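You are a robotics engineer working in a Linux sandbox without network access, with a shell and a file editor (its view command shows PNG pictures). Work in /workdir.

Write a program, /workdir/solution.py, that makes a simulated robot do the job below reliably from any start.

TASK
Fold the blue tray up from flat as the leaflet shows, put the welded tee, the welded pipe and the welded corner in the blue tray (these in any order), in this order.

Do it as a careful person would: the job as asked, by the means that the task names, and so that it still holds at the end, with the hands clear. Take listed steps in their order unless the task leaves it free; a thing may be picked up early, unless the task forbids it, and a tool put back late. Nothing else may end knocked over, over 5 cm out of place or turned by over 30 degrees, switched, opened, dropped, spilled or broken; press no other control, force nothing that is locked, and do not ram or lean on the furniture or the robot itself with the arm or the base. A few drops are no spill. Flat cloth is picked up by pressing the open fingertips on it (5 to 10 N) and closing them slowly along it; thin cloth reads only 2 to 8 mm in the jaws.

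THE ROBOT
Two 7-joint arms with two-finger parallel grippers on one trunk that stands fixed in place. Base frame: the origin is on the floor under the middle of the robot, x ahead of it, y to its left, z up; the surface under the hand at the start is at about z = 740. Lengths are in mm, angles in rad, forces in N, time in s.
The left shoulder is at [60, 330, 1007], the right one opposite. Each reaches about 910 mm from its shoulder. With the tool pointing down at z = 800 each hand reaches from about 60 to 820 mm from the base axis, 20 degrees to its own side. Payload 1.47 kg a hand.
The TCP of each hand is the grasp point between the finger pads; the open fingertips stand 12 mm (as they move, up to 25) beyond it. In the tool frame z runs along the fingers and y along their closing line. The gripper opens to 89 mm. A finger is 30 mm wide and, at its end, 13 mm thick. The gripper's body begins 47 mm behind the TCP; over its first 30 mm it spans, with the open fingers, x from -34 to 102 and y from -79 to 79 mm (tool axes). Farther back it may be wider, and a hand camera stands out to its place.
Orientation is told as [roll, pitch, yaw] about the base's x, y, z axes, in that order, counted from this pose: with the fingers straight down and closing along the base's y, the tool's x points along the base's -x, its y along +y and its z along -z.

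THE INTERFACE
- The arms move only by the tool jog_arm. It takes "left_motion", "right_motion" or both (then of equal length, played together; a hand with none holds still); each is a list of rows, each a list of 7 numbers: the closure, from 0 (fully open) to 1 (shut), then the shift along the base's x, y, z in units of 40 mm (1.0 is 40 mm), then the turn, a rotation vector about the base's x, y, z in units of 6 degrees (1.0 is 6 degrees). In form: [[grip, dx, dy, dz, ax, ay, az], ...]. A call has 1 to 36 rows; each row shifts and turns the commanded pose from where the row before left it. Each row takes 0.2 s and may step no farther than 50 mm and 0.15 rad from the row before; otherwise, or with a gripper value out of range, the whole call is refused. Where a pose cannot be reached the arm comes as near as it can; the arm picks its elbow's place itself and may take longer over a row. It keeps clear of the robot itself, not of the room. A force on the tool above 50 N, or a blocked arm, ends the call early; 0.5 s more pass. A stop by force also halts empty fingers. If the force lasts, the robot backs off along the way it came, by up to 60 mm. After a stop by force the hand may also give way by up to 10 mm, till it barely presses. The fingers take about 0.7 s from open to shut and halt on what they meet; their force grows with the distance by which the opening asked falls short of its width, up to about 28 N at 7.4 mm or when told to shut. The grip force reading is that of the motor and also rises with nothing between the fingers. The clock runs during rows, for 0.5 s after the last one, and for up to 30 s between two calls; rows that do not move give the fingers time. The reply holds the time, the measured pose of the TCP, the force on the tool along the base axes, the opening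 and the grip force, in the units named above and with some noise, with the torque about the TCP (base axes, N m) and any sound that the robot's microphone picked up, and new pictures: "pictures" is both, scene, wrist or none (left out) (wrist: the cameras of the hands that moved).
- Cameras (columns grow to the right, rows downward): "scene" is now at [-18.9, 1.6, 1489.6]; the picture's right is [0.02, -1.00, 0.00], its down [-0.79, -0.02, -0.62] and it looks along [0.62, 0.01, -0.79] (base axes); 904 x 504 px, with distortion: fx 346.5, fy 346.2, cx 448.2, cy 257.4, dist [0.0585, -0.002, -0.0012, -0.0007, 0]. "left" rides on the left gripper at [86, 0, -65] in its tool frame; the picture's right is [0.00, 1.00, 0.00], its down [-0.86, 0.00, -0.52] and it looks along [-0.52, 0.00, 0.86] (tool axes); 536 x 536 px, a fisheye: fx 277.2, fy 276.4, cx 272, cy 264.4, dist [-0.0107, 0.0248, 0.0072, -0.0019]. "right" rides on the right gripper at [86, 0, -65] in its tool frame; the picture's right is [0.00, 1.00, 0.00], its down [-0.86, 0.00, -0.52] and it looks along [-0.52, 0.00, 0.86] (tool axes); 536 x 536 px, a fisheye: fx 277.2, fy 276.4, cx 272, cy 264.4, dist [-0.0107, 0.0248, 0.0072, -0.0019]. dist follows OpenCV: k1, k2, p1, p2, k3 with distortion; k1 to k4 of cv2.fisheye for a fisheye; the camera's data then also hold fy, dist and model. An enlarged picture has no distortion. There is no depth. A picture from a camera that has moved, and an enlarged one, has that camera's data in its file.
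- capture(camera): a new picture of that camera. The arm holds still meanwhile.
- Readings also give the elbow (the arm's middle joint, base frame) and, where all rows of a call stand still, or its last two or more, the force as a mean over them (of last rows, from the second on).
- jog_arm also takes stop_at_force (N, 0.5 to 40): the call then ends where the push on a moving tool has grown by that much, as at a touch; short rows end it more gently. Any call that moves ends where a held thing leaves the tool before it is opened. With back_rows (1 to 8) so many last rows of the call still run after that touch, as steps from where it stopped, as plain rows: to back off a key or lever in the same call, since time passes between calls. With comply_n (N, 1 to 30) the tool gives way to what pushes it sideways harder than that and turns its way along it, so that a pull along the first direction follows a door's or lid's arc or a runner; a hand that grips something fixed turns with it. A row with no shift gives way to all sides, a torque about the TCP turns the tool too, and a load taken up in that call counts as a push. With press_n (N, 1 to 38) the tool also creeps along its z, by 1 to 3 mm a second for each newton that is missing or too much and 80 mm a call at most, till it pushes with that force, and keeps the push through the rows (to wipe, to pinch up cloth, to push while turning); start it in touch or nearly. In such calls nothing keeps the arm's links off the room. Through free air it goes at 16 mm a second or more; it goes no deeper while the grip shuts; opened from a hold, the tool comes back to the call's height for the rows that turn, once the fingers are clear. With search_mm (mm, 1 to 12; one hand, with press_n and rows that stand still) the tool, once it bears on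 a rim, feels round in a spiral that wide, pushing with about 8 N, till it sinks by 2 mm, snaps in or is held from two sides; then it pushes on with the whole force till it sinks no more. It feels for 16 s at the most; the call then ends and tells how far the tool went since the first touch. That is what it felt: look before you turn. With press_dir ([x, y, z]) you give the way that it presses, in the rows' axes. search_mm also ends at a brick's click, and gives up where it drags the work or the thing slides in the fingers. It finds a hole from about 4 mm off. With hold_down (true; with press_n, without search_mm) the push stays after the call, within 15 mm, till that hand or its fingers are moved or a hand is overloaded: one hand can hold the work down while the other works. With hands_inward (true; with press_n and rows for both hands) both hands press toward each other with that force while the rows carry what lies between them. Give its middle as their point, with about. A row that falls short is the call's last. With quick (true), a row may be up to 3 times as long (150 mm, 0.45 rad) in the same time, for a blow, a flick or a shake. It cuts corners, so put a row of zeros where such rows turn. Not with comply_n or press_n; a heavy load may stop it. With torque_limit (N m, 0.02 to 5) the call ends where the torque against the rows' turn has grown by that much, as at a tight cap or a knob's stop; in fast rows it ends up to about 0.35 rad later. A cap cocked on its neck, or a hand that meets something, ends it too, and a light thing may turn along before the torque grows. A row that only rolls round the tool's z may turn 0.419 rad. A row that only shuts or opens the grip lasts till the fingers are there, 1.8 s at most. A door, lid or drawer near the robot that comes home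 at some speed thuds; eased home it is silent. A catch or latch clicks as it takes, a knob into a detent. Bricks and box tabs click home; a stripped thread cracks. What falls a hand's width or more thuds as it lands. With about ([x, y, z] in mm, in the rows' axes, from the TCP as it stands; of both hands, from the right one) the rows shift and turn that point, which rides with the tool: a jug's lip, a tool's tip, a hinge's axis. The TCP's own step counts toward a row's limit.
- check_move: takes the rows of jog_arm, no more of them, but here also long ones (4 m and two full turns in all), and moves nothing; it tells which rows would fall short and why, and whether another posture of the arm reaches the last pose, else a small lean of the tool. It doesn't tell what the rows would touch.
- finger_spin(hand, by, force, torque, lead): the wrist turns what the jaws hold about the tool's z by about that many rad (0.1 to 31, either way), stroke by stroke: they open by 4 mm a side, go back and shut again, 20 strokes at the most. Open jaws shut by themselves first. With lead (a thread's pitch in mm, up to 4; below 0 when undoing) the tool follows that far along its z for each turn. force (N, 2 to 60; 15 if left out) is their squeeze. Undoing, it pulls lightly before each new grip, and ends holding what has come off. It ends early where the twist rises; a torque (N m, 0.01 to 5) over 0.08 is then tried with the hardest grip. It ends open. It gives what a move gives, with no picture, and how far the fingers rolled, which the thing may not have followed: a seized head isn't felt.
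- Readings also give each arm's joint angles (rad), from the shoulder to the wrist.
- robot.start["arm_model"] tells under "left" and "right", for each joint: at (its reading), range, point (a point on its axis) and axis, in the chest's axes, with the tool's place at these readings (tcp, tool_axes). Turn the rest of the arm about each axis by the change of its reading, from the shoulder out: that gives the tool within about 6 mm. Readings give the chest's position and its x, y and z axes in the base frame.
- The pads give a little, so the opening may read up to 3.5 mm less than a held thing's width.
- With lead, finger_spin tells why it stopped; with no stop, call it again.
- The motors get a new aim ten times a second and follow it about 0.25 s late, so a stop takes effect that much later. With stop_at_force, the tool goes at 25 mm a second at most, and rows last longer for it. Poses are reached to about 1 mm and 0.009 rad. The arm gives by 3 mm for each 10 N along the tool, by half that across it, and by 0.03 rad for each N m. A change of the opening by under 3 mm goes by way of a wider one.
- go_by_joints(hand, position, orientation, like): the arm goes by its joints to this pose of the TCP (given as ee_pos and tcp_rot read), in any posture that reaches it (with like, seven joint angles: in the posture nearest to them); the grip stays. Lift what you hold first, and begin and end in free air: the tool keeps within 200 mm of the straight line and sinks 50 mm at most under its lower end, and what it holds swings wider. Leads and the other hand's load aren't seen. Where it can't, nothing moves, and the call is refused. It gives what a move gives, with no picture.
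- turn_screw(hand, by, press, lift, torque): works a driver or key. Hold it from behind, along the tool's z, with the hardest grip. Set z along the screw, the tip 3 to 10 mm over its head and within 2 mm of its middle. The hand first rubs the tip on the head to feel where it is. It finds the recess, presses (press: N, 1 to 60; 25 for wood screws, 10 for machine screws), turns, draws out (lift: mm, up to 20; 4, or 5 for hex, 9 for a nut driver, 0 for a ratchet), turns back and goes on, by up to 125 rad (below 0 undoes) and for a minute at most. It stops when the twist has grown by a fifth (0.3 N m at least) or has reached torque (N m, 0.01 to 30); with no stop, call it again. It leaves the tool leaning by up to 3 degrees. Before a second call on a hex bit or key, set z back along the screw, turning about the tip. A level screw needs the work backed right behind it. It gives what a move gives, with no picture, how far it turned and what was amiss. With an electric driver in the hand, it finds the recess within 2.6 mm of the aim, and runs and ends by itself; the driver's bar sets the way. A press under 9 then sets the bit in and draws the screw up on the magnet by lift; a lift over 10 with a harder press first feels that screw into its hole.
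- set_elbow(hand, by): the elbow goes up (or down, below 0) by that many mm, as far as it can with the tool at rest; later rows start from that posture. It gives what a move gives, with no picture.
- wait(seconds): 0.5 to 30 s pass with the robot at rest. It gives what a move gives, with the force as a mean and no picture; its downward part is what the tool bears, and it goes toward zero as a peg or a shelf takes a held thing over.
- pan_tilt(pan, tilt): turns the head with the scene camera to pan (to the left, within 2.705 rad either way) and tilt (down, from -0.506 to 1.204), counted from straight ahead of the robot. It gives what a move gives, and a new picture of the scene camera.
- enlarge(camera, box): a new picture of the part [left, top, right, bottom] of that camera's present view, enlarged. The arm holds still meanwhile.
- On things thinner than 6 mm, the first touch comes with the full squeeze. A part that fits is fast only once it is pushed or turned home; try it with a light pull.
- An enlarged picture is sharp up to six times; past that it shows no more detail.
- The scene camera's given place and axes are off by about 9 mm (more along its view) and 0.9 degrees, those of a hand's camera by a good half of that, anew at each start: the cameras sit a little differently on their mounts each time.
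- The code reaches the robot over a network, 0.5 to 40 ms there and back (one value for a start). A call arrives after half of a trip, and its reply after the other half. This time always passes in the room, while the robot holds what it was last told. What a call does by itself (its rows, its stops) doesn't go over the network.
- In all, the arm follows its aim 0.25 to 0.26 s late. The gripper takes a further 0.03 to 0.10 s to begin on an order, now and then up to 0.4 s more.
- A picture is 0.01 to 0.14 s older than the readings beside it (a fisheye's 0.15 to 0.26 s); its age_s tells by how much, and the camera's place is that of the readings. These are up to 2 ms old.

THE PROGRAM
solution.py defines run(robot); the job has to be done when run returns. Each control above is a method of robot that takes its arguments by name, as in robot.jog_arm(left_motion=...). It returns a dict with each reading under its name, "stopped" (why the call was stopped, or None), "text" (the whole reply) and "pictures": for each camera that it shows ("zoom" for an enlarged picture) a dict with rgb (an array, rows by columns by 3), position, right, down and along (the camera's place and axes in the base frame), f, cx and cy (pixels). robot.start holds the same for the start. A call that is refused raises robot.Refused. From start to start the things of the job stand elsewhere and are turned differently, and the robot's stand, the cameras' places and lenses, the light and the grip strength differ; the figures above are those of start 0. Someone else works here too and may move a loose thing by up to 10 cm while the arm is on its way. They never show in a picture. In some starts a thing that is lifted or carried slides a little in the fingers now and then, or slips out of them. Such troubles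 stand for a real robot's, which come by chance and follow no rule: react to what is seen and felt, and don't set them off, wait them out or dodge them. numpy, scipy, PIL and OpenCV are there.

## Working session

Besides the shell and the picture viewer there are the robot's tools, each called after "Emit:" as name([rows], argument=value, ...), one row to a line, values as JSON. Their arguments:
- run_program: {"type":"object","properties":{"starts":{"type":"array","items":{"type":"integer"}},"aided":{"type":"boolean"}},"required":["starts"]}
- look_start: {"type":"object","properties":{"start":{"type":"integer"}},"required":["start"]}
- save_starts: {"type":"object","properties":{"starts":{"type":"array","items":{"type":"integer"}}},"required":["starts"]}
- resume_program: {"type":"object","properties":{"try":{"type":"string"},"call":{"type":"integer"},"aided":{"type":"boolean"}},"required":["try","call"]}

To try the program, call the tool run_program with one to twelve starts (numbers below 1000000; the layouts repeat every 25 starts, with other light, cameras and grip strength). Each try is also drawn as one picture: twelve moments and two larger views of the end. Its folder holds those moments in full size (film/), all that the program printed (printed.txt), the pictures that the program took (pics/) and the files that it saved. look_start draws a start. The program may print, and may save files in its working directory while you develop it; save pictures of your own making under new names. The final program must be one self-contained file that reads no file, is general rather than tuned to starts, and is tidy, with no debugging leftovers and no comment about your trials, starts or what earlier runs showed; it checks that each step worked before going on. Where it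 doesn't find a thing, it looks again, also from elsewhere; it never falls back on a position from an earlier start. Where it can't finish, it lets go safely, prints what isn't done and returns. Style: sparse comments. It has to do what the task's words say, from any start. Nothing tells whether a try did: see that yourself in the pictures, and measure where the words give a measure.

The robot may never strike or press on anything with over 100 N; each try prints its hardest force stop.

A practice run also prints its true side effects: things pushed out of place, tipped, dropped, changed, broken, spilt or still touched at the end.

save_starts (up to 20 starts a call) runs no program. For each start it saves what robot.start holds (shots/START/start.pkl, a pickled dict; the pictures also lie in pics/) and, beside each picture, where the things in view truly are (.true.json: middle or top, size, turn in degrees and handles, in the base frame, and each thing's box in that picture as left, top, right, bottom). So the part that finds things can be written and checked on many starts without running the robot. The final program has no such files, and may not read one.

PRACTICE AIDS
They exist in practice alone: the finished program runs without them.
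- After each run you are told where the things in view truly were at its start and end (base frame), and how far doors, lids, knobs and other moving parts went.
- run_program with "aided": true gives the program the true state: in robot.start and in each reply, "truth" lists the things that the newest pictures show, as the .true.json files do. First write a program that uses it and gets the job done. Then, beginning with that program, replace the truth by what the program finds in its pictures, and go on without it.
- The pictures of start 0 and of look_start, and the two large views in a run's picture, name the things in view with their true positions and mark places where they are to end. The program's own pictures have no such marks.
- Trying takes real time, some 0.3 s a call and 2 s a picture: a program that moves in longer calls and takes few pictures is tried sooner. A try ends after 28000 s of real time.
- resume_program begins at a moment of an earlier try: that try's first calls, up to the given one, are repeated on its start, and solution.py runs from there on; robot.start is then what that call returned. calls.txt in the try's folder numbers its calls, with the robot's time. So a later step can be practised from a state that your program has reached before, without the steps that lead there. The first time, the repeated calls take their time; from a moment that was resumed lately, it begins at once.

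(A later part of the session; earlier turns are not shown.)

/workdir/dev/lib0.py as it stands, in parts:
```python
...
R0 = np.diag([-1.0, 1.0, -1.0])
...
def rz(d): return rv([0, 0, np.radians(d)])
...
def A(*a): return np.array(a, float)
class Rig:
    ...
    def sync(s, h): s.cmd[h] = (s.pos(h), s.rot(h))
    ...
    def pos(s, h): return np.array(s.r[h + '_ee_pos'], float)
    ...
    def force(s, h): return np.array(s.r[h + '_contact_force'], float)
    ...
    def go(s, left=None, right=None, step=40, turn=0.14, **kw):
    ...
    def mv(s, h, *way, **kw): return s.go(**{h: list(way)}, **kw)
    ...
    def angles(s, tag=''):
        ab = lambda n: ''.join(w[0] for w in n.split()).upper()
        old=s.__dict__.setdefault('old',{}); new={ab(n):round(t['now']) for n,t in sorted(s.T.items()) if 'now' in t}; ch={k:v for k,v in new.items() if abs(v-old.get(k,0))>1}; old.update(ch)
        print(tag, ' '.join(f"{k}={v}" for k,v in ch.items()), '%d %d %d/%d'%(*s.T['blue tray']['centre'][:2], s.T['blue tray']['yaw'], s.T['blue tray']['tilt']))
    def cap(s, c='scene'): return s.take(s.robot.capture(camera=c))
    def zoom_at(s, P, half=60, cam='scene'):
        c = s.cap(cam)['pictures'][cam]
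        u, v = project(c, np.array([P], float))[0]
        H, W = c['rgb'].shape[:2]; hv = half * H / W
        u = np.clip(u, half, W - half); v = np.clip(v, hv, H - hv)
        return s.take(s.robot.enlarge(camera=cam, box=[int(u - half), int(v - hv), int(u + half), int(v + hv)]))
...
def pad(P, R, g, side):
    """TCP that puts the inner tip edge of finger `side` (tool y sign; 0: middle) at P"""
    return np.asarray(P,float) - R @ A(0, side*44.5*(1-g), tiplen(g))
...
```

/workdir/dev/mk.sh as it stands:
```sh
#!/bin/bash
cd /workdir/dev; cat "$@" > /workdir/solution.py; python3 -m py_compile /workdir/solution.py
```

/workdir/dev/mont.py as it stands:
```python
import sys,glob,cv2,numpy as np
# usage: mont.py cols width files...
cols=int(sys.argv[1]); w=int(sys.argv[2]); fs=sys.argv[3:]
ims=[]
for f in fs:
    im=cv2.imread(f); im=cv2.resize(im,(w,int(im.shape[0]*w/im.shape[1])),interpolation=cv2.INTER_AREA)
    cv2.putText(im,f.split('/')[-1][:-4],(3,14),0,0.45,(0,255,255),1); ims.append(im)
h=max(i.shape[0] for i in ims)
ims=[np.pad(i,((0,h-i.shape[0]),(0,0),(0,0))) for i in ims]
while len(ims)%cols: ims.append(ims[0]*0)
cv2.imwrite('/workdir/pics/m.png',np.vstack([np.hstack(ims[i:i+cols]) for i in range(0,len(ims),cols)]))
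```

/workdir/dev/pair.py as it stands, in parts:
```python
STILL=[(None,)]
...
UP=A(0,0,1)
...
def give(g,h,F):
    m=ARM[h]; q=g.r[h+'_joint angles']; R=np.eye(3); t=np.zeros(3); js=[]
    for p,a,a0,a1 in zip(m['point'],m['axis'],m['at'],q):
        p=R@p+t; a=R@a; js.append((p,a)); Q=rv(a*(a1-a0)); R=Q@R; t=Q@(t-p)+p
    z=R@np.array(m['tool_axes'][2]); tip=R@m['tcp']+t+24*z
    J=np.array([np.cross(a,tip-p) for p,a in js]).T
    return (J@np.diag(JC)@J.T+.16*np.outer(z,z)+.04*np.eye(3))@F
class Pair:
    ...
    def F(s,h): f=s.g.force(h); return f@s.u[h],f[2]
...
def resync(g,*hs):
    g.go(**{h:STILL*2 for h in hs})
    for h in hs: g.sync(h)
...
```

View /workdir/pics/m.png

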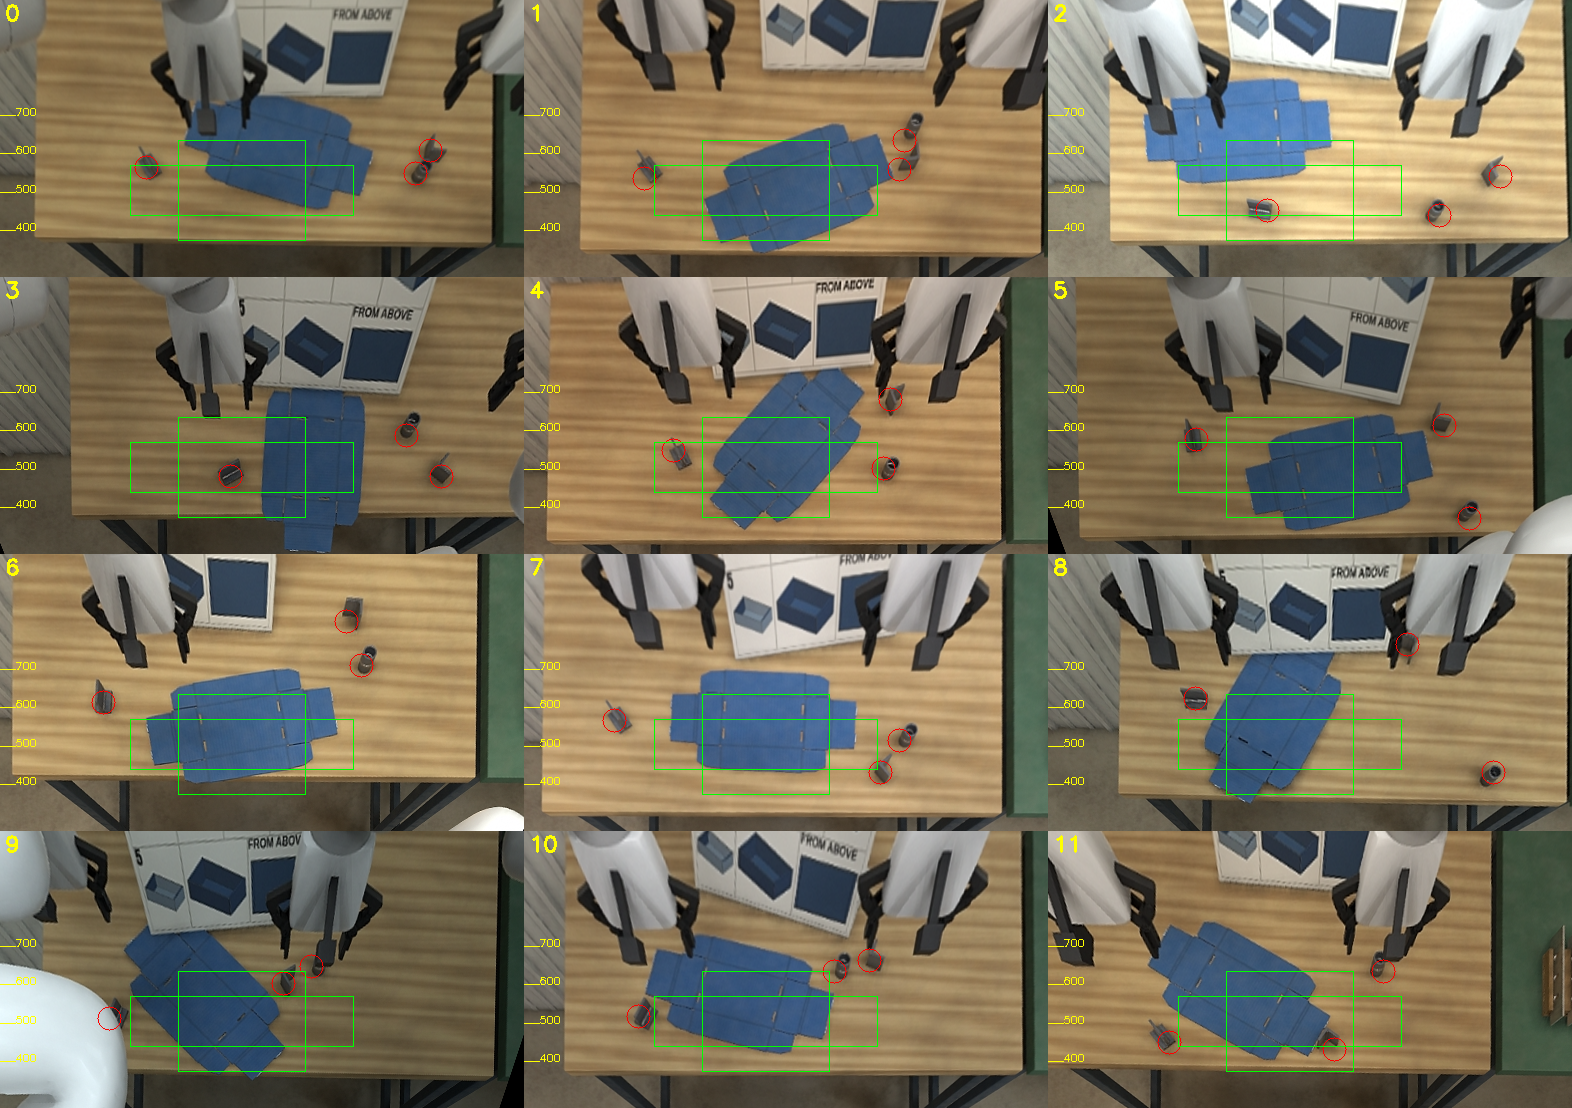

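```bash
cd /workdir; cat > dev/e16.py <<'E'
def run(robot):
    g = Rig(robot); h='left'
    g.go(left=[(A(400,420,1000),)],right=[(A(400,-420,1000),)])
    g.zoom_at(A(760,0,760),110); g.angles('start')
    def tray():
        t=g.T['blue tray']; return A(*t['centre'][:2],740),(t['yaw']-90+90)%180-90
    def slide(off,shift,turn,n=10,step=10):
        c,a=tray(); R=rz(a)@R0; p=c+rz(a)@A(0,off,0)
        g.mv(h,(pad(p+UP*80,R,0,0),R,0),(pad(p+UP*14,R,0,0),)); resync(g,h)
        g.mv(h,(pad(p+UP*3,R,0,0),),*STILL*2,step=4); z=g.cmd[h][0][2]
        way=[(A(*(c+A(*shift,0)*k+rz(a+turn*k)@A(0,off,0))[:2],z),rz(a+turn*k)@R0) for k in np.linspace(.25,1,4)]
        r=g.mv(h,*STILL*4,*way,step=step,turn=.07,press_n=n,press_dir=[0,0,-1]); print(g.force(h),g.r[h+'_torque'],g.pos(h))
        g.sync(h); g.mv(h,(g.cmd[h][0]+A(0,0,90),)); resync(g,h); g.cap(); print('want',c+A(*shift,0),a+turn,'got',tray())
    slide(0,(-80,10),0); g.zoom_at(A(760,0,760),110)
    slide(0,(0,0),25); slide(0,(0,0),15,5); slide(0,(0,-30),0,5,5); slide(0,(0,30),0,20,5)
    c,a=tray(); slide(205,(0,0),-a*.5)
E
dev/mk.sh lib0.py clear.py pair.py ends.py e16.py
```

```text
(no output)
```

Emit:
run_program(starts=[8], aided=true)

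```text
start 8: the program ran to its end; ended at 68 s after 50 calls; force stops 0; side effects: tray does not stay where it was left; picture: runs/036_start8/film.png
truly, at the start (base frame, mm): blue tray middle [591.0, 93.0, 747.0], turned 152.0 degrees; welded tee middle [625.0, 297.0, 758.0], turned -92.0 degrees; blue tray inside top [589.0, 89.0, 748.0], turned 152.0 degrees; welded pipe middle [433.0, -477.0, 760.0], turned 106.0 degrees; welded corner middle [765.0, -255.0, 758.0], turned 69.0 degrees; blue tray right wall top middle [436.0, 174.0, 753.0], turned to -0.1 degrees (shut 90.0, open 0.0); blue tray right inner wall middle [406.0, 190.0, 754.0], turned to -0.0 degrees (shut 90.0, open 0.0); blue tray right outer wall middle [467.0, 157.0, 752.0], turned to -0.5 degrees (shut 90.0, open 0.0); blue tray right back ear middle [426.0, 69.0, 751.0], turned to 0.1 degrees (shut 90.0, open 0.0); blue tray right front ear middle [516.0, 241.0, 752.0], turned to -0.2 degrees (shut 90.0, open 0.0); blue tray back wall middle [545.0, 6.0, 746.0], turned to 0.5 degrees (shut 90.0, open 0.0); blue tray front wall middle [636.0, 180.0, 747.0], turned to -1.7 degrees (shut 90.0, open 0.0); blue tray left back ear middle [665.0, -56.0, 742.0], turned to 2.0 degrees (shut 90.0, open 0.0)
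truly, at the end (base frame, mm): blue tray middle [559.0, 115.0, 746.0], turned 142.0 degrees; welded tee middle [625.0, 297.0, 758.0], turned -92.0 degrees; blue tray inside top [557.0, 112.0, 748.0], turned 142.0 degrees; welded pipe middle [433.0, -477.0, 760.0], turned 106.0 degrees; welded corner middle [765.0, -255.0, 758.0], turned 69.0 degrees; blue tray right inner wall middle [396.0, 245.0, 753.0], turned to 0.4 degrees (shut 90.0, open 0.0); blue tray right wall top middle [422.0, 223.0, 752.0], turned to 0.2 degrees (shut 90.0, open 0.0); blue tray right outer wall middle [450.0, 202.0, 751.0], turned to -0.6 degrees (shut 90.0, open 0.0); blue tray right front ear middle [514.0, 274.0, 751.0], turned to 0.1 degrees (shut 90.0, open 0.0); blue tray right back ear middle [394.0, 123.0, 750.0], turned to 0.1 degrees (shut 90.0, open 0.0); blue tray front wall middle [620.0, 192.0, 747.0], turned to -1.7 degrees (shut 90.0, open 0.0); blue tray back wall middle [498.0, 38.0, 745.0], turned to 0.5 degrees (shut 90.0, open 0.0); blue tray left front ear middle [725.0, 107.0, 743.0], turned to 2.3 degrees (shut 90.0, open 0.0); blue tray left outer wall middle [669.0, 28.0, 743.0], turned to 3.0 degrees (shut 90.0, open 0.0); blue tray left back ear middle [605.0, -45.0, 742.0], turned to 1.8 degrees (shut 90.0, open 0.0); blue tray left wall top middle [696.0, 6.0, 744.0], turned to 0.2 degrees (shut 90.0, open 0.0)
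truly, parts that move: blue tray right wall top turns from 90 (shut) to 0 (open) degrees: -0.1 at the start, -0.4 to 1.4 on the way, 0.2 at the end; blue tray right inner wall turns from 90 (shut) to 0 (open) degrees: -0 at the start, -0.3 to 1.2 on the way, 0.4 at the end; blue tray right outer wall turns from 90 (shut) to 0 (open) degrees: -0.5 at the start, -1.2 to 0.8 on the way, -0.6 at the end; blue tray right back ear turns from 90 (shut) to 0 (open) degrees: 0.1 at the start, -0.1 to 0.5 on the way, 0.1 at the end; blue tray right front ear turns from 90 (shut) to 0 (open) degrees: -0.2 at the start, -0.2 to 0.4 on the way, 0.1 at the end; blue tray back wall turns from 90 (shut) to 0 (open) degrees: 0.5 at the start, 0.5 to 1 on the way, 0.5 at the end; blue tray front wall turns from 90 (shut) to 0 (open) degrees: -1.7 at the start, -1.8 to -1.3 on the way, -1.7 at the end; blue tray left back ear turns from 90 (shut) to 0 (open) degrees: 2 at the start, -0.2 to 2.5 on the way, 1.8 at the end
start FW=-2 LBE=2 588 93 152/2
[1.1 0.  8.3] [0.12, -0.05, 0.07] [512.4 101.7 754.7]
want [508. 103. 740.] 62.0 got (array([560.,  91., 740.]), 63.0)
[1.2 0.  5.4] [0.03, -0.16, 0.04] [560.2  93.1 754.2]
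want [560.  91. 740.] 88.0 got (array([552.,  93., 740.]), 62.0)
[ 0.2 -0.5  4.7] [0.11, -0.09, 0.05] [552.1  92.8 756.1]
want [552.  93. 740.] 77.0 got (array([545.,  93., 740.]), 62.0)
[-1.6  0.8 19.8] [0.73, 0.84, 0.01] [544.8  61.4 755.9]
want [545.  63. 740.] 62.0 got (array([536.,  87., 740.]), 62.0)
[-0.2 -3.1 10.7] [0.23, 0.05, 0.05] [538.5 113.6 753. ]
want [536. 117. 740.] 62.0 got (array([529.,  91., 740.]), 62.0)
[-0.9 -1.5  6.7] [-0.06, 0.05, -0.01] [424.1 267.4 753. ]
want [529.  91. 740.] 31.0 got (array([559., 115., 740.]), 52.0)
```

```bash
cd /workdir; python3 dev/mont.py 2 800 runs/036_start8/pics/*zoom.png $(ls runs/036_start8/pics/*scene.png | tail -1) runs/036_start8/pics/000_left.png
```

```text
(no output)
```

View /workdir/pics/m.png

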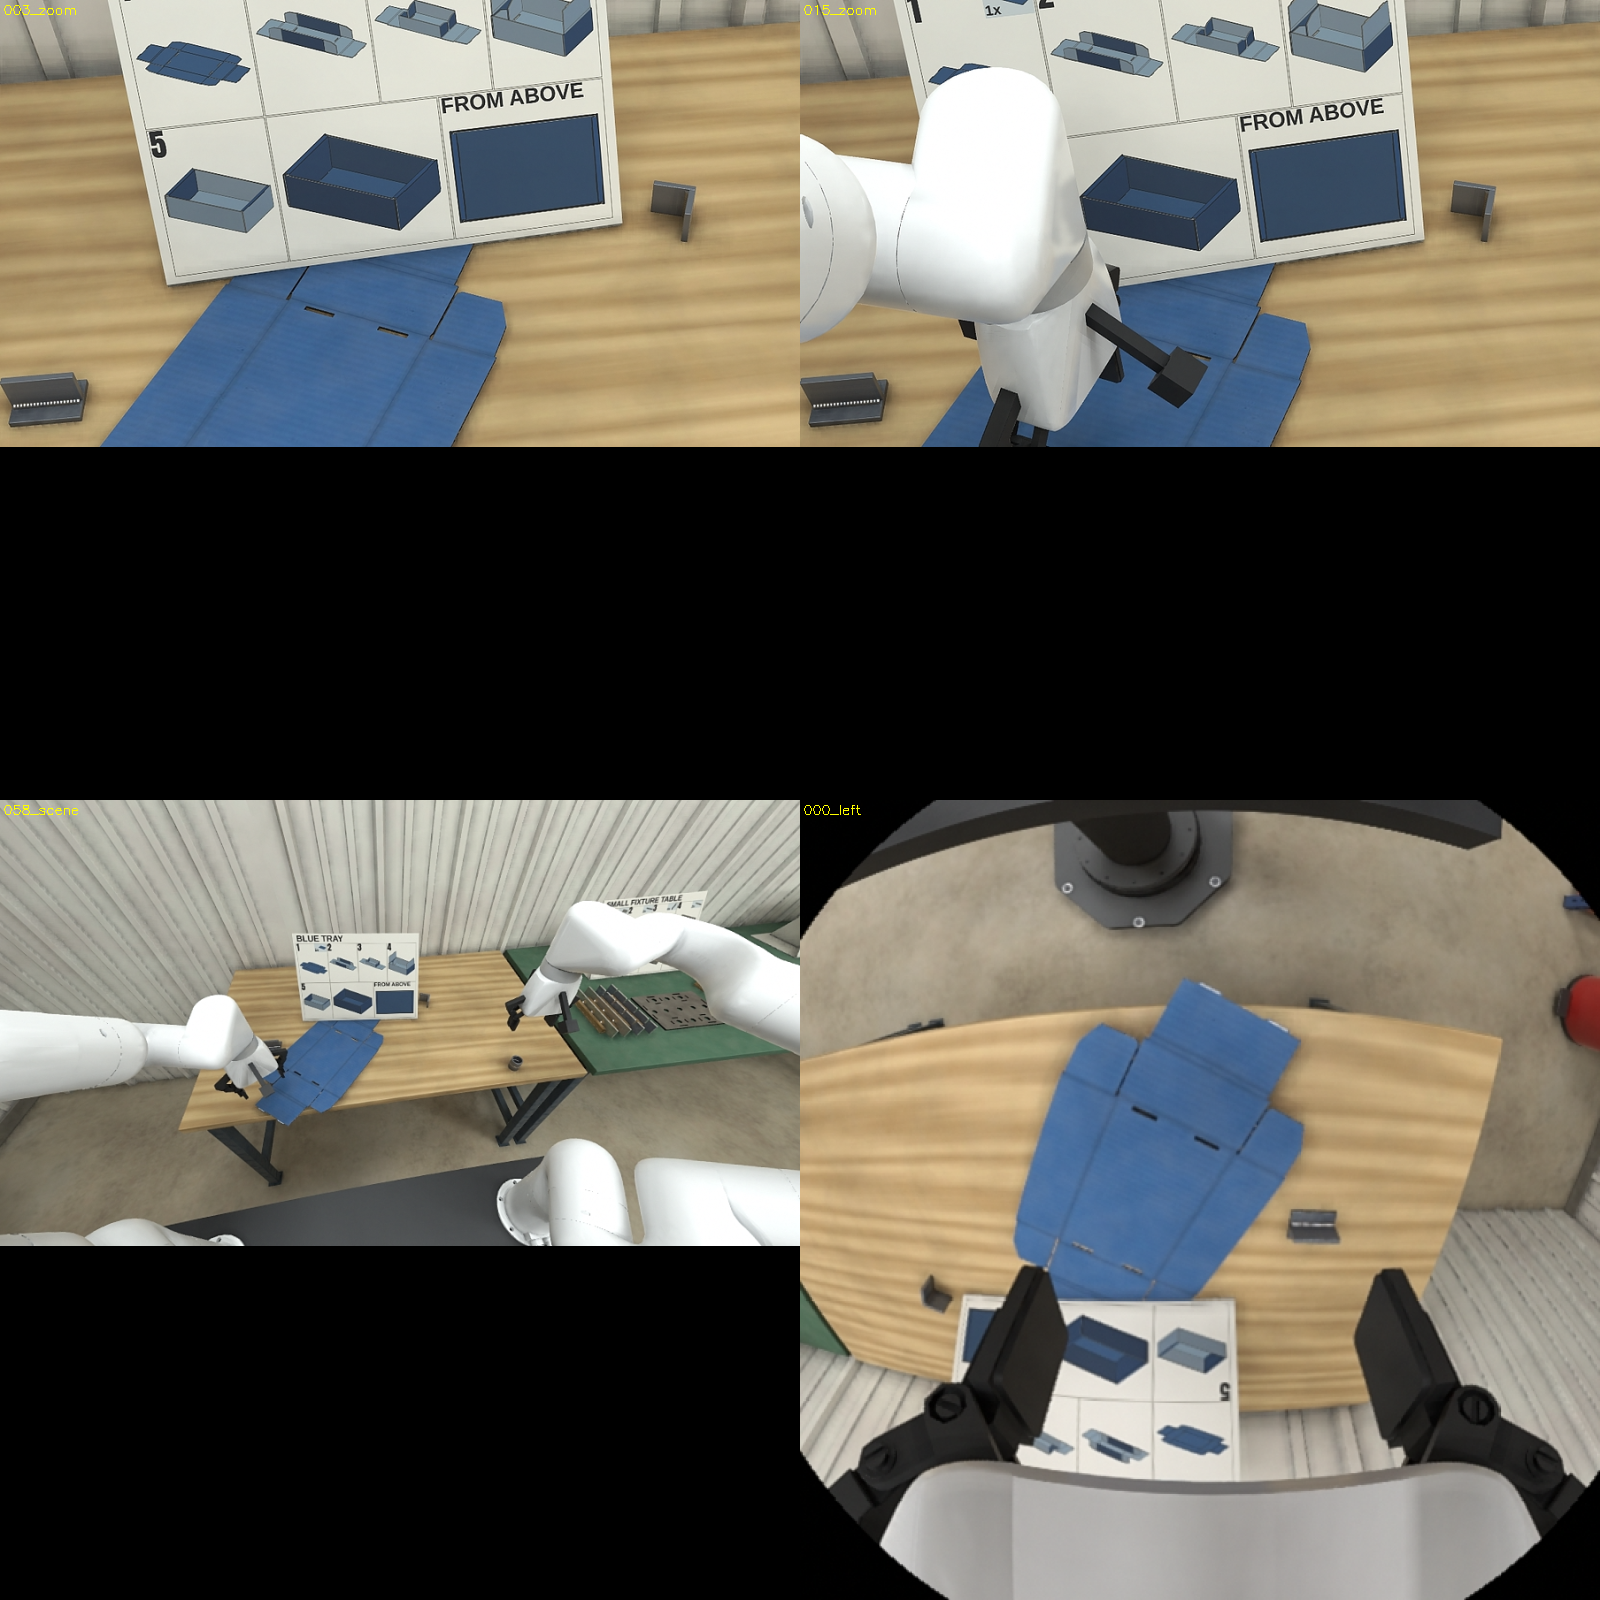

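```bash
cd /workdir; grep -l leaflet shots/*/pics/*.true.json | head -3; grep -ho '{"name": "[^"]*leaflet[^}]*}' shots/*/pics/*.true.json | head -3; cat > dev/e16.py <<'E'
def run(robot):
    g = Rig(robot); h='left'
    g.go(left=[(A(400,420,1000),)],right=[(A(400,-420,1000),)])
    g.cap(); g.angles('start')
    def tray():
        t=g.T['blue tray']; return A(*t['centre'][:2],740),(t['yaw']-90+90)%180-90
    def slide(off,shift,turn,n=10,step=3,k=8):
        c,a=tray(); R=rz(a)@R0; p=c+rz(a)@A(0,off,0)
        g.mv(h,(pad(p+UP*80,R,0,0),R,0),(pad(p+UP*14,R,0,0),)); resync(g,h); F=UP*n; dz=0
        for f in np.r_[0,np.linspace(0,1,k+1)]:
            Q=rz(a+turn*f); P=pad(c+A(*shift,0)*f+Q@A(0,off,3+dz),Q@R0,0,0)
            g.mv(h,(P-give(g,h,F),Q@R0),step=step,turn=.025); m=g.force(h); F=A(*(.5*F[:2]+.5*m[:2]),n); dz+=np.clip((m[2]-n)*.2,-2,2)
            g.cap(h); print(g.r['clock'],m,g.r[h+'_torque'][2],g.pos(h),*tray())
        g.mv(h,(g.pos(h)+A(0,0,2),),step=4); g.mv(h,(g.cmd[h][0]+A(0,0,90),)); resync(g,h); g.cap(); print('want',c+A(*shift,0),a+turn,'got',tray())
    slide(0,(-100,0),0,28)
    slide(0,(0,0),-20,12,k=4)
    slide(0,(0,30),0,12,k=3)
E
dev/mk.sh lib0.py clear.py pair.py ends.py e16.py
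```

```text
shots/3/pics/000_left.true.json
shots/3/pics/000_right.true.json
shots/3/pics/000_scene.true.json
{"name": "leaflet", "centre": [792.0, -156.0, 873.0], "size": [420.0, 193.0, 265.0], "yaw": -94.0, "tilt": 0, "foot_top_z": [740.0, 1005.0], "box": [-12, 310, 268, 525]}
{"name": "leaflet", "centre": [792.0, -156.0, 873.0], "size": [420.0, 193.0, 265.0], "yaw": -94.0, "tilt": 0, "foot_top_z": [740.0, 1005.0], "box": [279, 322, 493, 490]}
{"name": "leaflet", "centre": [792.0, -156.0, 873.0], "size": [420.0, 193.0, 265.0], "yaw": -94.0, "tilt": 0, "foot_top_z": [740.0, 1005.0], "box": [329, 76, 507, 217]}
```

Emit:
run_program(starts=[8], aided=true)

```text
start 8: the program ran to its end; ended at 66 s after 64 calls; force stops 10, the hardest at 50 N; side effects: none; picture: runs/037_start8/film.png
truly, at the start (base frame, mm): blue tray middle [591.0, 93.0, 747.0], turned 152.0 degrees; welded tee middle [625.0, 297.0, 758.0], turned -92.0 degrees; blue tray inside top [589.0, 89.0, 748.0], turned 152.0 degrees; welded pipe middle [433.0, -477.0, 760.0], turned 106.0 degrees; welded corner middle [765.0, -255.0, 758.0], turned 69.0 degrees; blue tray right wall top middle [436.0, 174.0, 753.0], turned to -0.1 degrees (shut 90.0, open 0.0); blue tray right inner wall middle [406.0, 190.0, 754.0], turned to -0.0 degrees (shut 90.0, open 0.0); blue tray right outer wall middle [467.0, 157.0, 752.0], turned to -0.5 degrees (shut 90.0, open 0.0); blue tray right back ear middle [426.0, 69.0, 751.0], turned to 0.1 degrees (shut 90.0, open 0.0); blue tray right front ear middle [516.0, 241.0, 752.0], turned to -0.2 degrees (shut 90.0, open 0.0); blue tray back wall middle [545.0, 6.0, 746.0], turned to 0.5 degrees (shut 90.0, open 0.0); blue tray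 front wall middle [636.0, 180.0, 747.0], turned to -1.7 degrees (shut 90.0, open 0.0); blue tray left back ear middle [665.0, -56.0, 742.0], turned to 2.0 degrees (shut 90.0, open 0.0)
truly, at the end (base frame, mm): blue tray middle [571.0, 80.0, 747.0], turned 156.0 degrees; welded tee middle [625.0, 297.0, 758.0], turned -92.0 degrees; blue tray inside top [569.0, 76.0, 748.0], turned 156.0 degrees; welded pipe middle [433.0, -477.0, 760.0], turned 106.0 degrees; welded corner middle [765.0, -255.0, 758.0], turned 69.0 degrees; blue tray front wall middle [611.0, 170.0, 747.0], turned to -1.5 degrees (shut 90.0, open 0.0); blue tray back wall middle [531.0, -10.0, 746.0], turned to 0.5 degrees (shut 90.0, open 0.0); blue tray right outer wall middle [443.0, 136.0, 752.0], turned to -0.7 degrees (shut 90.0, open 0.0); blue tray right front ear middle [487.0, 223.0, 752.0], turned to -0.0 degrees (shut 90.0, open 0.0); blue tray left outer wall middle [699.0, 23.0, 743.0], turned to 3.2 degrees (shut 90.0, open 0.0); blue tray left front ear middle [733.0, 114.0, 743.0], turned to 2.3 degrees (shut 90.0, open 0.0); blue tray right wall top middle [411.0, 150.0, 753.0], turned to -0.2 degrees (shut 90.0, open 0.0); blue tray right back ear middle [409.0, 46.0, 751.0], turned to 0.1 degrees (shut 90.0, open 0.0); blue tray left wall top middle [731.0, 9.0, 744.0], turned to 0.0 degrees (shut 90.0, open 0.0); blue tray left back ear middle [655.0, -63.0, 742.0], turned to 2.0 degrees (shut 90.0, open 0.0); blue tray right inner wall middle [380.0, 164.0, 753.0], turned to -0.0 degrees (shut 90.0, open 0.0)
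truly, parts that move: blue tray right wall top turns from 90 (shut) to 0 (open) degrees: -0.1 at the start, -0.2 to 0 on the way, -0.2 at the end; blue tray right inner wall turns from 90 (shut) to 0 (open) degrees: -0 at the start, -0 to -0 on the way, -0 at the end; blue tray right outer wall turns from 90 (shut) to 0 (open) degrees: -0.5 at the start, -0.8 to 0.5 on the way, -0.7 at the end; blue tray right back ear turns from 90 (shut) to 0 (open) degrees: 0.1 at the start, 0.1 to 0.6 on the way, 0.1 at the end; blue tray right front ear turns from 90 (shut) to 0 (open) degrees: -0.2 at the start, -0.2 to 0.2 on the way, -0 at the end; blue tray back wall turns from 90 (shut) to 0 (open) degrees: 0.5 at the start, 0.5 to 1 on the way, 0.5 at the end; blue tray front wall turns from 90 (shut) to 0 (open) degrees: -1.7 at the start, -1.8 to -1.1 on the way, -1.5 at the end; blue tray left back ear turns from 90 (shut) to 0 (open) degrees: 2 at the start, -0.2 to 2.4 on the way, 2 at the end
 on the tool passed its limit at 50 N (the readings are from after the stop); the commanded pose is now the me
17.2 [-1.   0.6  5.8] 0.0 [568.9  95.5 755.3] [581.  90. 740.] 63.0
   STOP stopped in row 11 (left hand): the force on the tool passed its limit at 50 N (the readings are from after the stop); the commanded pose is now the me
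19.8 [0.1 0.3 2. ] -0.02 [558.8  94.6 754.9] [582.  89. 740.] 63.0
   STOP stopped in row 12 (left hand): the force on the tool passed its limit at 50 N (the readings are from after the stop); the commanded pose is now the me
22.8 [-0.2  0.   3. ] -0.03 [545.9  95.1 754.9] [582.  87. 740.] 64.0
   STOP stopped in row 9 (left hand): the force on the tool passed its limit at 50 N (the readings are from after the stop); the commanded pose is now the mea
25.1 [-2.8 -0.6 14.4] 0.09 [538.9  95.1 755.3] [584.  85. 740.] 64.0
   STOP stopped in row 9 (left hand): the force on the tool passed its limit at 50 N (the readings are from after the stop); the commanded pose is now the mea
27.3 [-0.5 -0.3  1.4] 0.01 [530.8  96.2 754.8] [585.  84. 740.] 65.0
   STOP stopped in row 13 (left hand): the force on the tool passed its limit at 50 N (the readings are from after the stop); the commanded pose is now the me
30.3 [-0.7 -0.6 -0.1] -0.03 [516.   97.  754.2] [585.  83. 740.] 66.0
   STOP stopped in row 10 (left hand): the force on the tool passed its limit at 50 N (the readings are from after the stop); the commanded pose is now the me
32.8 [-0.7 -0.4  5.8] 0.02 [509.3  96.7 754.7] [586.  82. 740.] 66.0
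want [488.  92. 740.] 62.0 got (array([586.,  81., 740.]), 67.0)
40.1 [ 0.5 -1.4  7.8] 0.03 [583.7  80.6 755.1] [582.  81. 740.] 66.0
40.9 [ 1.5 -1.7  5.9] 0.0 [583.6  80.7 754.5] [582.  81. 740.] 67.0
42.3 [ 2.5 -1.3  5.3] 0.03 [583.9  81.7 753.5] [582.  81. 740.] 67.0
43.7 [ 0.2  0.9 10. ] 0.06 [584.1  81.7 753. ] [582.  80. 740.] 67.0
45.1 [1.1 0.5 9.2] 0.08 [583.4  81.5 752.6] [581.  80. 740.] 67.0
46.5 [-0.9  1.9  9. ] 0.05 [583.8  81.1 752.2] [581.  79. 740.] 67.0
want [586.  81. 740.] 47.0 got (array([579.,  80., 740.]), 66.0)
55.7 [ 2.8 -1.5  3.7] -0.01 [577.5  79.7 755. ] [575.  80. 740.] 66.0
56.5 [ 1.2 -1.   9.9] 0.09 [576.9  79.5 754.3] [575.  80. 740.] 66.0
57.9 [ 0.8 -2.7 11.6] -0.04 [576.6  86.3 753.6] [575.  80. 740.] 66.0
59.3 [-5.6 -1.1 30.2] 0.03 [575.4  98.7 753. ] [575.  80. 740.] 66.0
60.7 [ 0.3 -1.6  3.8] -0.06 [577.4 110.1 752.6] [575.  81. 740.] 66.0
want [579. 110. 740.] 66.0 got (array([571.,  80., 740.]), 66.0)
```

```bash
cd /workdir; ls; ls dev; wc -l dev/*.py; cat dev/mk.sh; cat dev/lib0.py
```

```text
__pycache__
dev
pics
runs
shots
solution.py
start0
arms.py
clear.py
e1.py
e10.py
e11.py
e12.py
e13.py
e14.py
e15.py
e16.py
e2.py
e3.py
e4.py
e5.py
e6.py
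e7.py
e8.py
e9.py
ends.py
kin.py
lib0.py
mk.sh
mont.py
pair.py
steps.py
top.py
   15 dev/arms.py
   19 dev/clear.py
   25 dev/e1.py
    7 dev/e10.py
   21 dev/e11.py
   16 dev/e12.py
    7 dev/e13.py
    3 dev/e14.py
   14 dev/e15.py
   17 dev/e16.py
   30 dev/e2.py
   12 dev/e3.py
   27 dev/e4.py
   29 dev/e5.py
   24 dev/e6.py
   21 dev/e7.py
   28 dev/e8.py
   22 dev/e9.py
   53 dev/ends.py
   28 dev/kin.py
  112 dev/lib0.py
   11 dev/mont.py
  164 dev/pair.py
   42 dev/steps.py
   19 dev/top.py
  766 total
#!/bin/bash
cd /workdir/dev; cat "$@" > /workdir/solution.py; python3 -m py_compile /workdir/solution.py
import numpy as np, cv2, pickle, time
from scipy.spatial.transform import Rotation as Rot
np.set_printoptions(precision=1, suppress=True, linewidth=200)
R0 = np.diag([-1.0, 1.0, -1.0])
HANDS = ('left', 'right')
def rv(v): return Rot.from_rotvec(np.asarray(v, float)).as_matrix()
def rx(d): return rv([np.radians(d), 0, 0])
def ry(d): return rv([0, np.radians(d), 0])
def rz(d): return rv([0, 0, np.radians(d)])
def logr(R): return Rot.from_matrix(R).as_rotvec()
def A(*a): return np.array(a, float)
class Rig:
    def __init__(s, robot):
        s.robot = robot; s.r = robot.start; s.T = {}
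        s.grip = {h: float(np.clip(1 - s.r[h + '_gripper_width'] / 89, 0, 1)) for h in HANDS}
        s.take(s.r); s.cmd={}
        for h in HANDS: s.sync(h)
        s.camtool={}
        for h in HANDS:
            c=s.r.get('pictures',{}).get(h)
            if c is None: c=s.cap(h)['pictures'][h]
            R=s.rot(h); c={k:v for k,v in c.items() if k!='rgb'}
            c.update(position=R.T@(c['position']-s.pos(h)),right=R.T@c['right'],down=R.T@c['down'],along=R.T@c['along']); s.camtool[h]=c
    def sync(s, h): s.cmd[h] = (s.pos(h), s.rot(h))
    def take(s, r):
        s.r = {**s.r, **r}
        for t in r.get('truth', []) or []: s.T[t['name'].replace('blue tray ', '')] = t
        if r.get('stopped'): (None if 'left the tool' in r['stopped'] else print('   STOP', r['stopped'][:150]))
        for l in r['text'].split('\n'):
            if not l.startswith(('left_','right_','clock','chest','head','left joints','right joints','stopped in','stops so far')) and 'clock' in r and 'left_ee_pos' in r: print('  >', l[:230])
        return r
    def pos(s, h): return np.array(s.r[h + '_ee_pos'], float)
    def rot(s, h): return Rot.from_euler('xyz', s.r[h + '_tcp_rot']).as_matrix() @ R0
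    def force(s, h): return np.array(s.r[h + '_contact_force'], float)
    def rows(s, h, way, step, turn):
        (p, R), g = s.cmd[h], s.grip[h]
        out = []
        for w in way:
            q = p if w[0] is None else np.asarray(w[0], float)
            Q = R if len(w) < 2 or w[1] is None else w[1]
            g = g if len(w) < 3 or w[2] is None else w[2]
            st = step if len(w) < 4 else w[3]
            d, a = q - p, logr(Q @ R.T)
            n = max(1, int(np.ceil(max(np.linalg.norm(d) / st, np.linalg.norm(a) / turn))))
            out += [[g, *(d / n / 40), *(np.degrees(a) / n / 6)]] * n
            p, R = q, Q
        s.grip[h] = g; s.cmd[h] = (p, R)
        return [[float(x) for x in r] for r in out]
    def go(s, left=None, right=None, step=40, turn=0.14, **kw):
        m = {h: s.rows(h, w, step, turn) for h, w in (('left', left), ('right', right)) if w}
        n = max(len(v) for v in m.values()); goal=dict(s.cmd)
        for h, v in m.items(): v += [[s.grip[h], 0, 0, 0, 0, 0, 0]] * (n - len(v))
        pics = kw.pop('pictures', None)
        for i in range(0, n, 36):
            k = dict(kw)
            if pics and i + 36 >= n: k['pictures'] = pics
            r = s.take(s.robot.jog_arm(**{h + '_motion': v[i:i + 36] for h, v in m.items()}, **k))
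            if 'out of reach' in r['text'] and not r['stopped']:
                for h in m:
                    if h+' hand out of reach' in r['text']: s.sync(h)
            if r['stopped']:
                for h in m: s.sync(h)
                if 'left the tool' in r['stopped'] and 'press_n' not in kw: return s.go(**{h:[(*goal[h],s.grip[h])] for h in m},step=step,turn=turn,**kw)
                break
        return r
    def mv(s, h, *way, **kw): return s.go(**{h: list(way)}, **kw)
    def say(s, h, tag=''):
        print(tag, h[0], 'p', s.pos(h), 'rpy', np.degrees(s.r[h + '_tcp_rot']), 'F', s.force(h), 'w', s.r[h + '_gripper_width'], 't', s.r['clock'])
    def angles(s, tag=''):
        ab = lambda n: ''.join(w[0] for w in n.split()).upper()
        old=s.__dict__.setdefault('old',{}); new={ab(n):round(t['now']) for n,t in sorted(s.T.items()) if 'now' in t}; ch={k:v for k,v in new.items() if abs(v-old.get(k,0))>1}; old.update(ch)
        print(tag, ' '.join(f"{k}={v}" for k,v in ch.items()), '%d %d %d/%d'%(*s.T['blue tray']['centre'][:2], s.T['blue tray']['yaw'], s.T['blue tray']['tilt']))
    def cap(s, c='scene'): return s.take(s.robot.capture(camera=c))
    def zoom_at(s, P, half=60, cam='scene'):
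        c = s.cap(cam)['pictures'][cam]
        u, v = project(c, np.array([P], float))[0]
        H, W = c['rgb'].shape[:2]; hv = half * H / W
        u = np.clip(u, half, W - half); v = np.clip(v, hv, H - hv)
        return s.take(s.robot.enlarge(camera=cam, box=[int(u - half), int(v - hv), int(u + half), int(v + hv)]))
def project(c, P):
    M = np.array([c['right'], c['down'], c['along']])
    X = (P - c['position']) @ M.T
    d = c.get('dist'); fy = c.get('fy', c['f'])
    if c.get('model') == 'fisheye':
        r = np.hypot(X[:, 0], X[:, 1]) + 1e-9; th = np.arctan2(r, X[:, 2])
        k = th * (1 + d[0] * th**2 + d[1] * th**4 + d[2] * th**6 + d[3] * th**8) / r
        x, y = X[:, 0] * k, X[:, 1] * k
    else:
        x, y = X[:, 0] / X[:, 2], X[:, 1] / X[:, 2]
        if d is not None:
            r2 = x * x + y * y; k = 1 + d[0] * r2 + d[1] * r2**2 + d[4] * r2**3
            x, y = x * k + 2 * d[2] * x * y + d[3] * (r2 + 2 * x * x), y * k + d[2] * (r2 + 2 * y * y) + 2 * d[3] * x * y
    return np.c_[c['f'] * x + c['cx'], fy * y + c['cy']]

def tiplen(g): return float(np.interp(g,[0,.125,.25,.375,.5,.75,1],[12.4,16.3,19.5,22,23.9,25.3,24.5]))
def pad(P, R, g, side):
    """TCP that puts the inner tip edge of finger `side` (tool y sign; 0: middle) at P"""
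    return np.asarray(P,float) - R @ A(0, side*44.5*(1-g), tiplen(g))
class Tray:
    def __init__(s, g):
        t=g.T['blue tray']; s.a=(t['yaw']-90+90)%180-90; s.R=rz(s.a); s.c=A(*t['centre'][:2],740)
    def __call__(s,x,y,z): return s.c+s.R@A(x,y,z)
def look(g,tag,zoom=False,half=110):
    if zoom: g.zoom_at(A(*g.T['blue tray']['centre'])+A(0,0,30),half)
    else: g.cap()
    g.angles(tag)
def tipzoom(g,h,side,half=45):
    p=g.pos(h)+g.rot(h)@A(0,side*g.r[h+'_gripper_width']/2,tiplen(1-g.r[h+'_gripper_width']/89))
    c=dict(g.camtool[h]); R=g.rot(h)
    c.update(position=g.pos(h)+R@c['position'],right=R@c['right'],down=R@c['down'],along=R@c['along'])
    u,v=project(c,p[None])[0]; u=np.clip(u,half,536-half); v=np.clip(v,half,536-half)
    return g.take(g.robot.enlarge(camera=h,box=[int(u-half),int(v-half),int(u+half),int(v+half)]))
```

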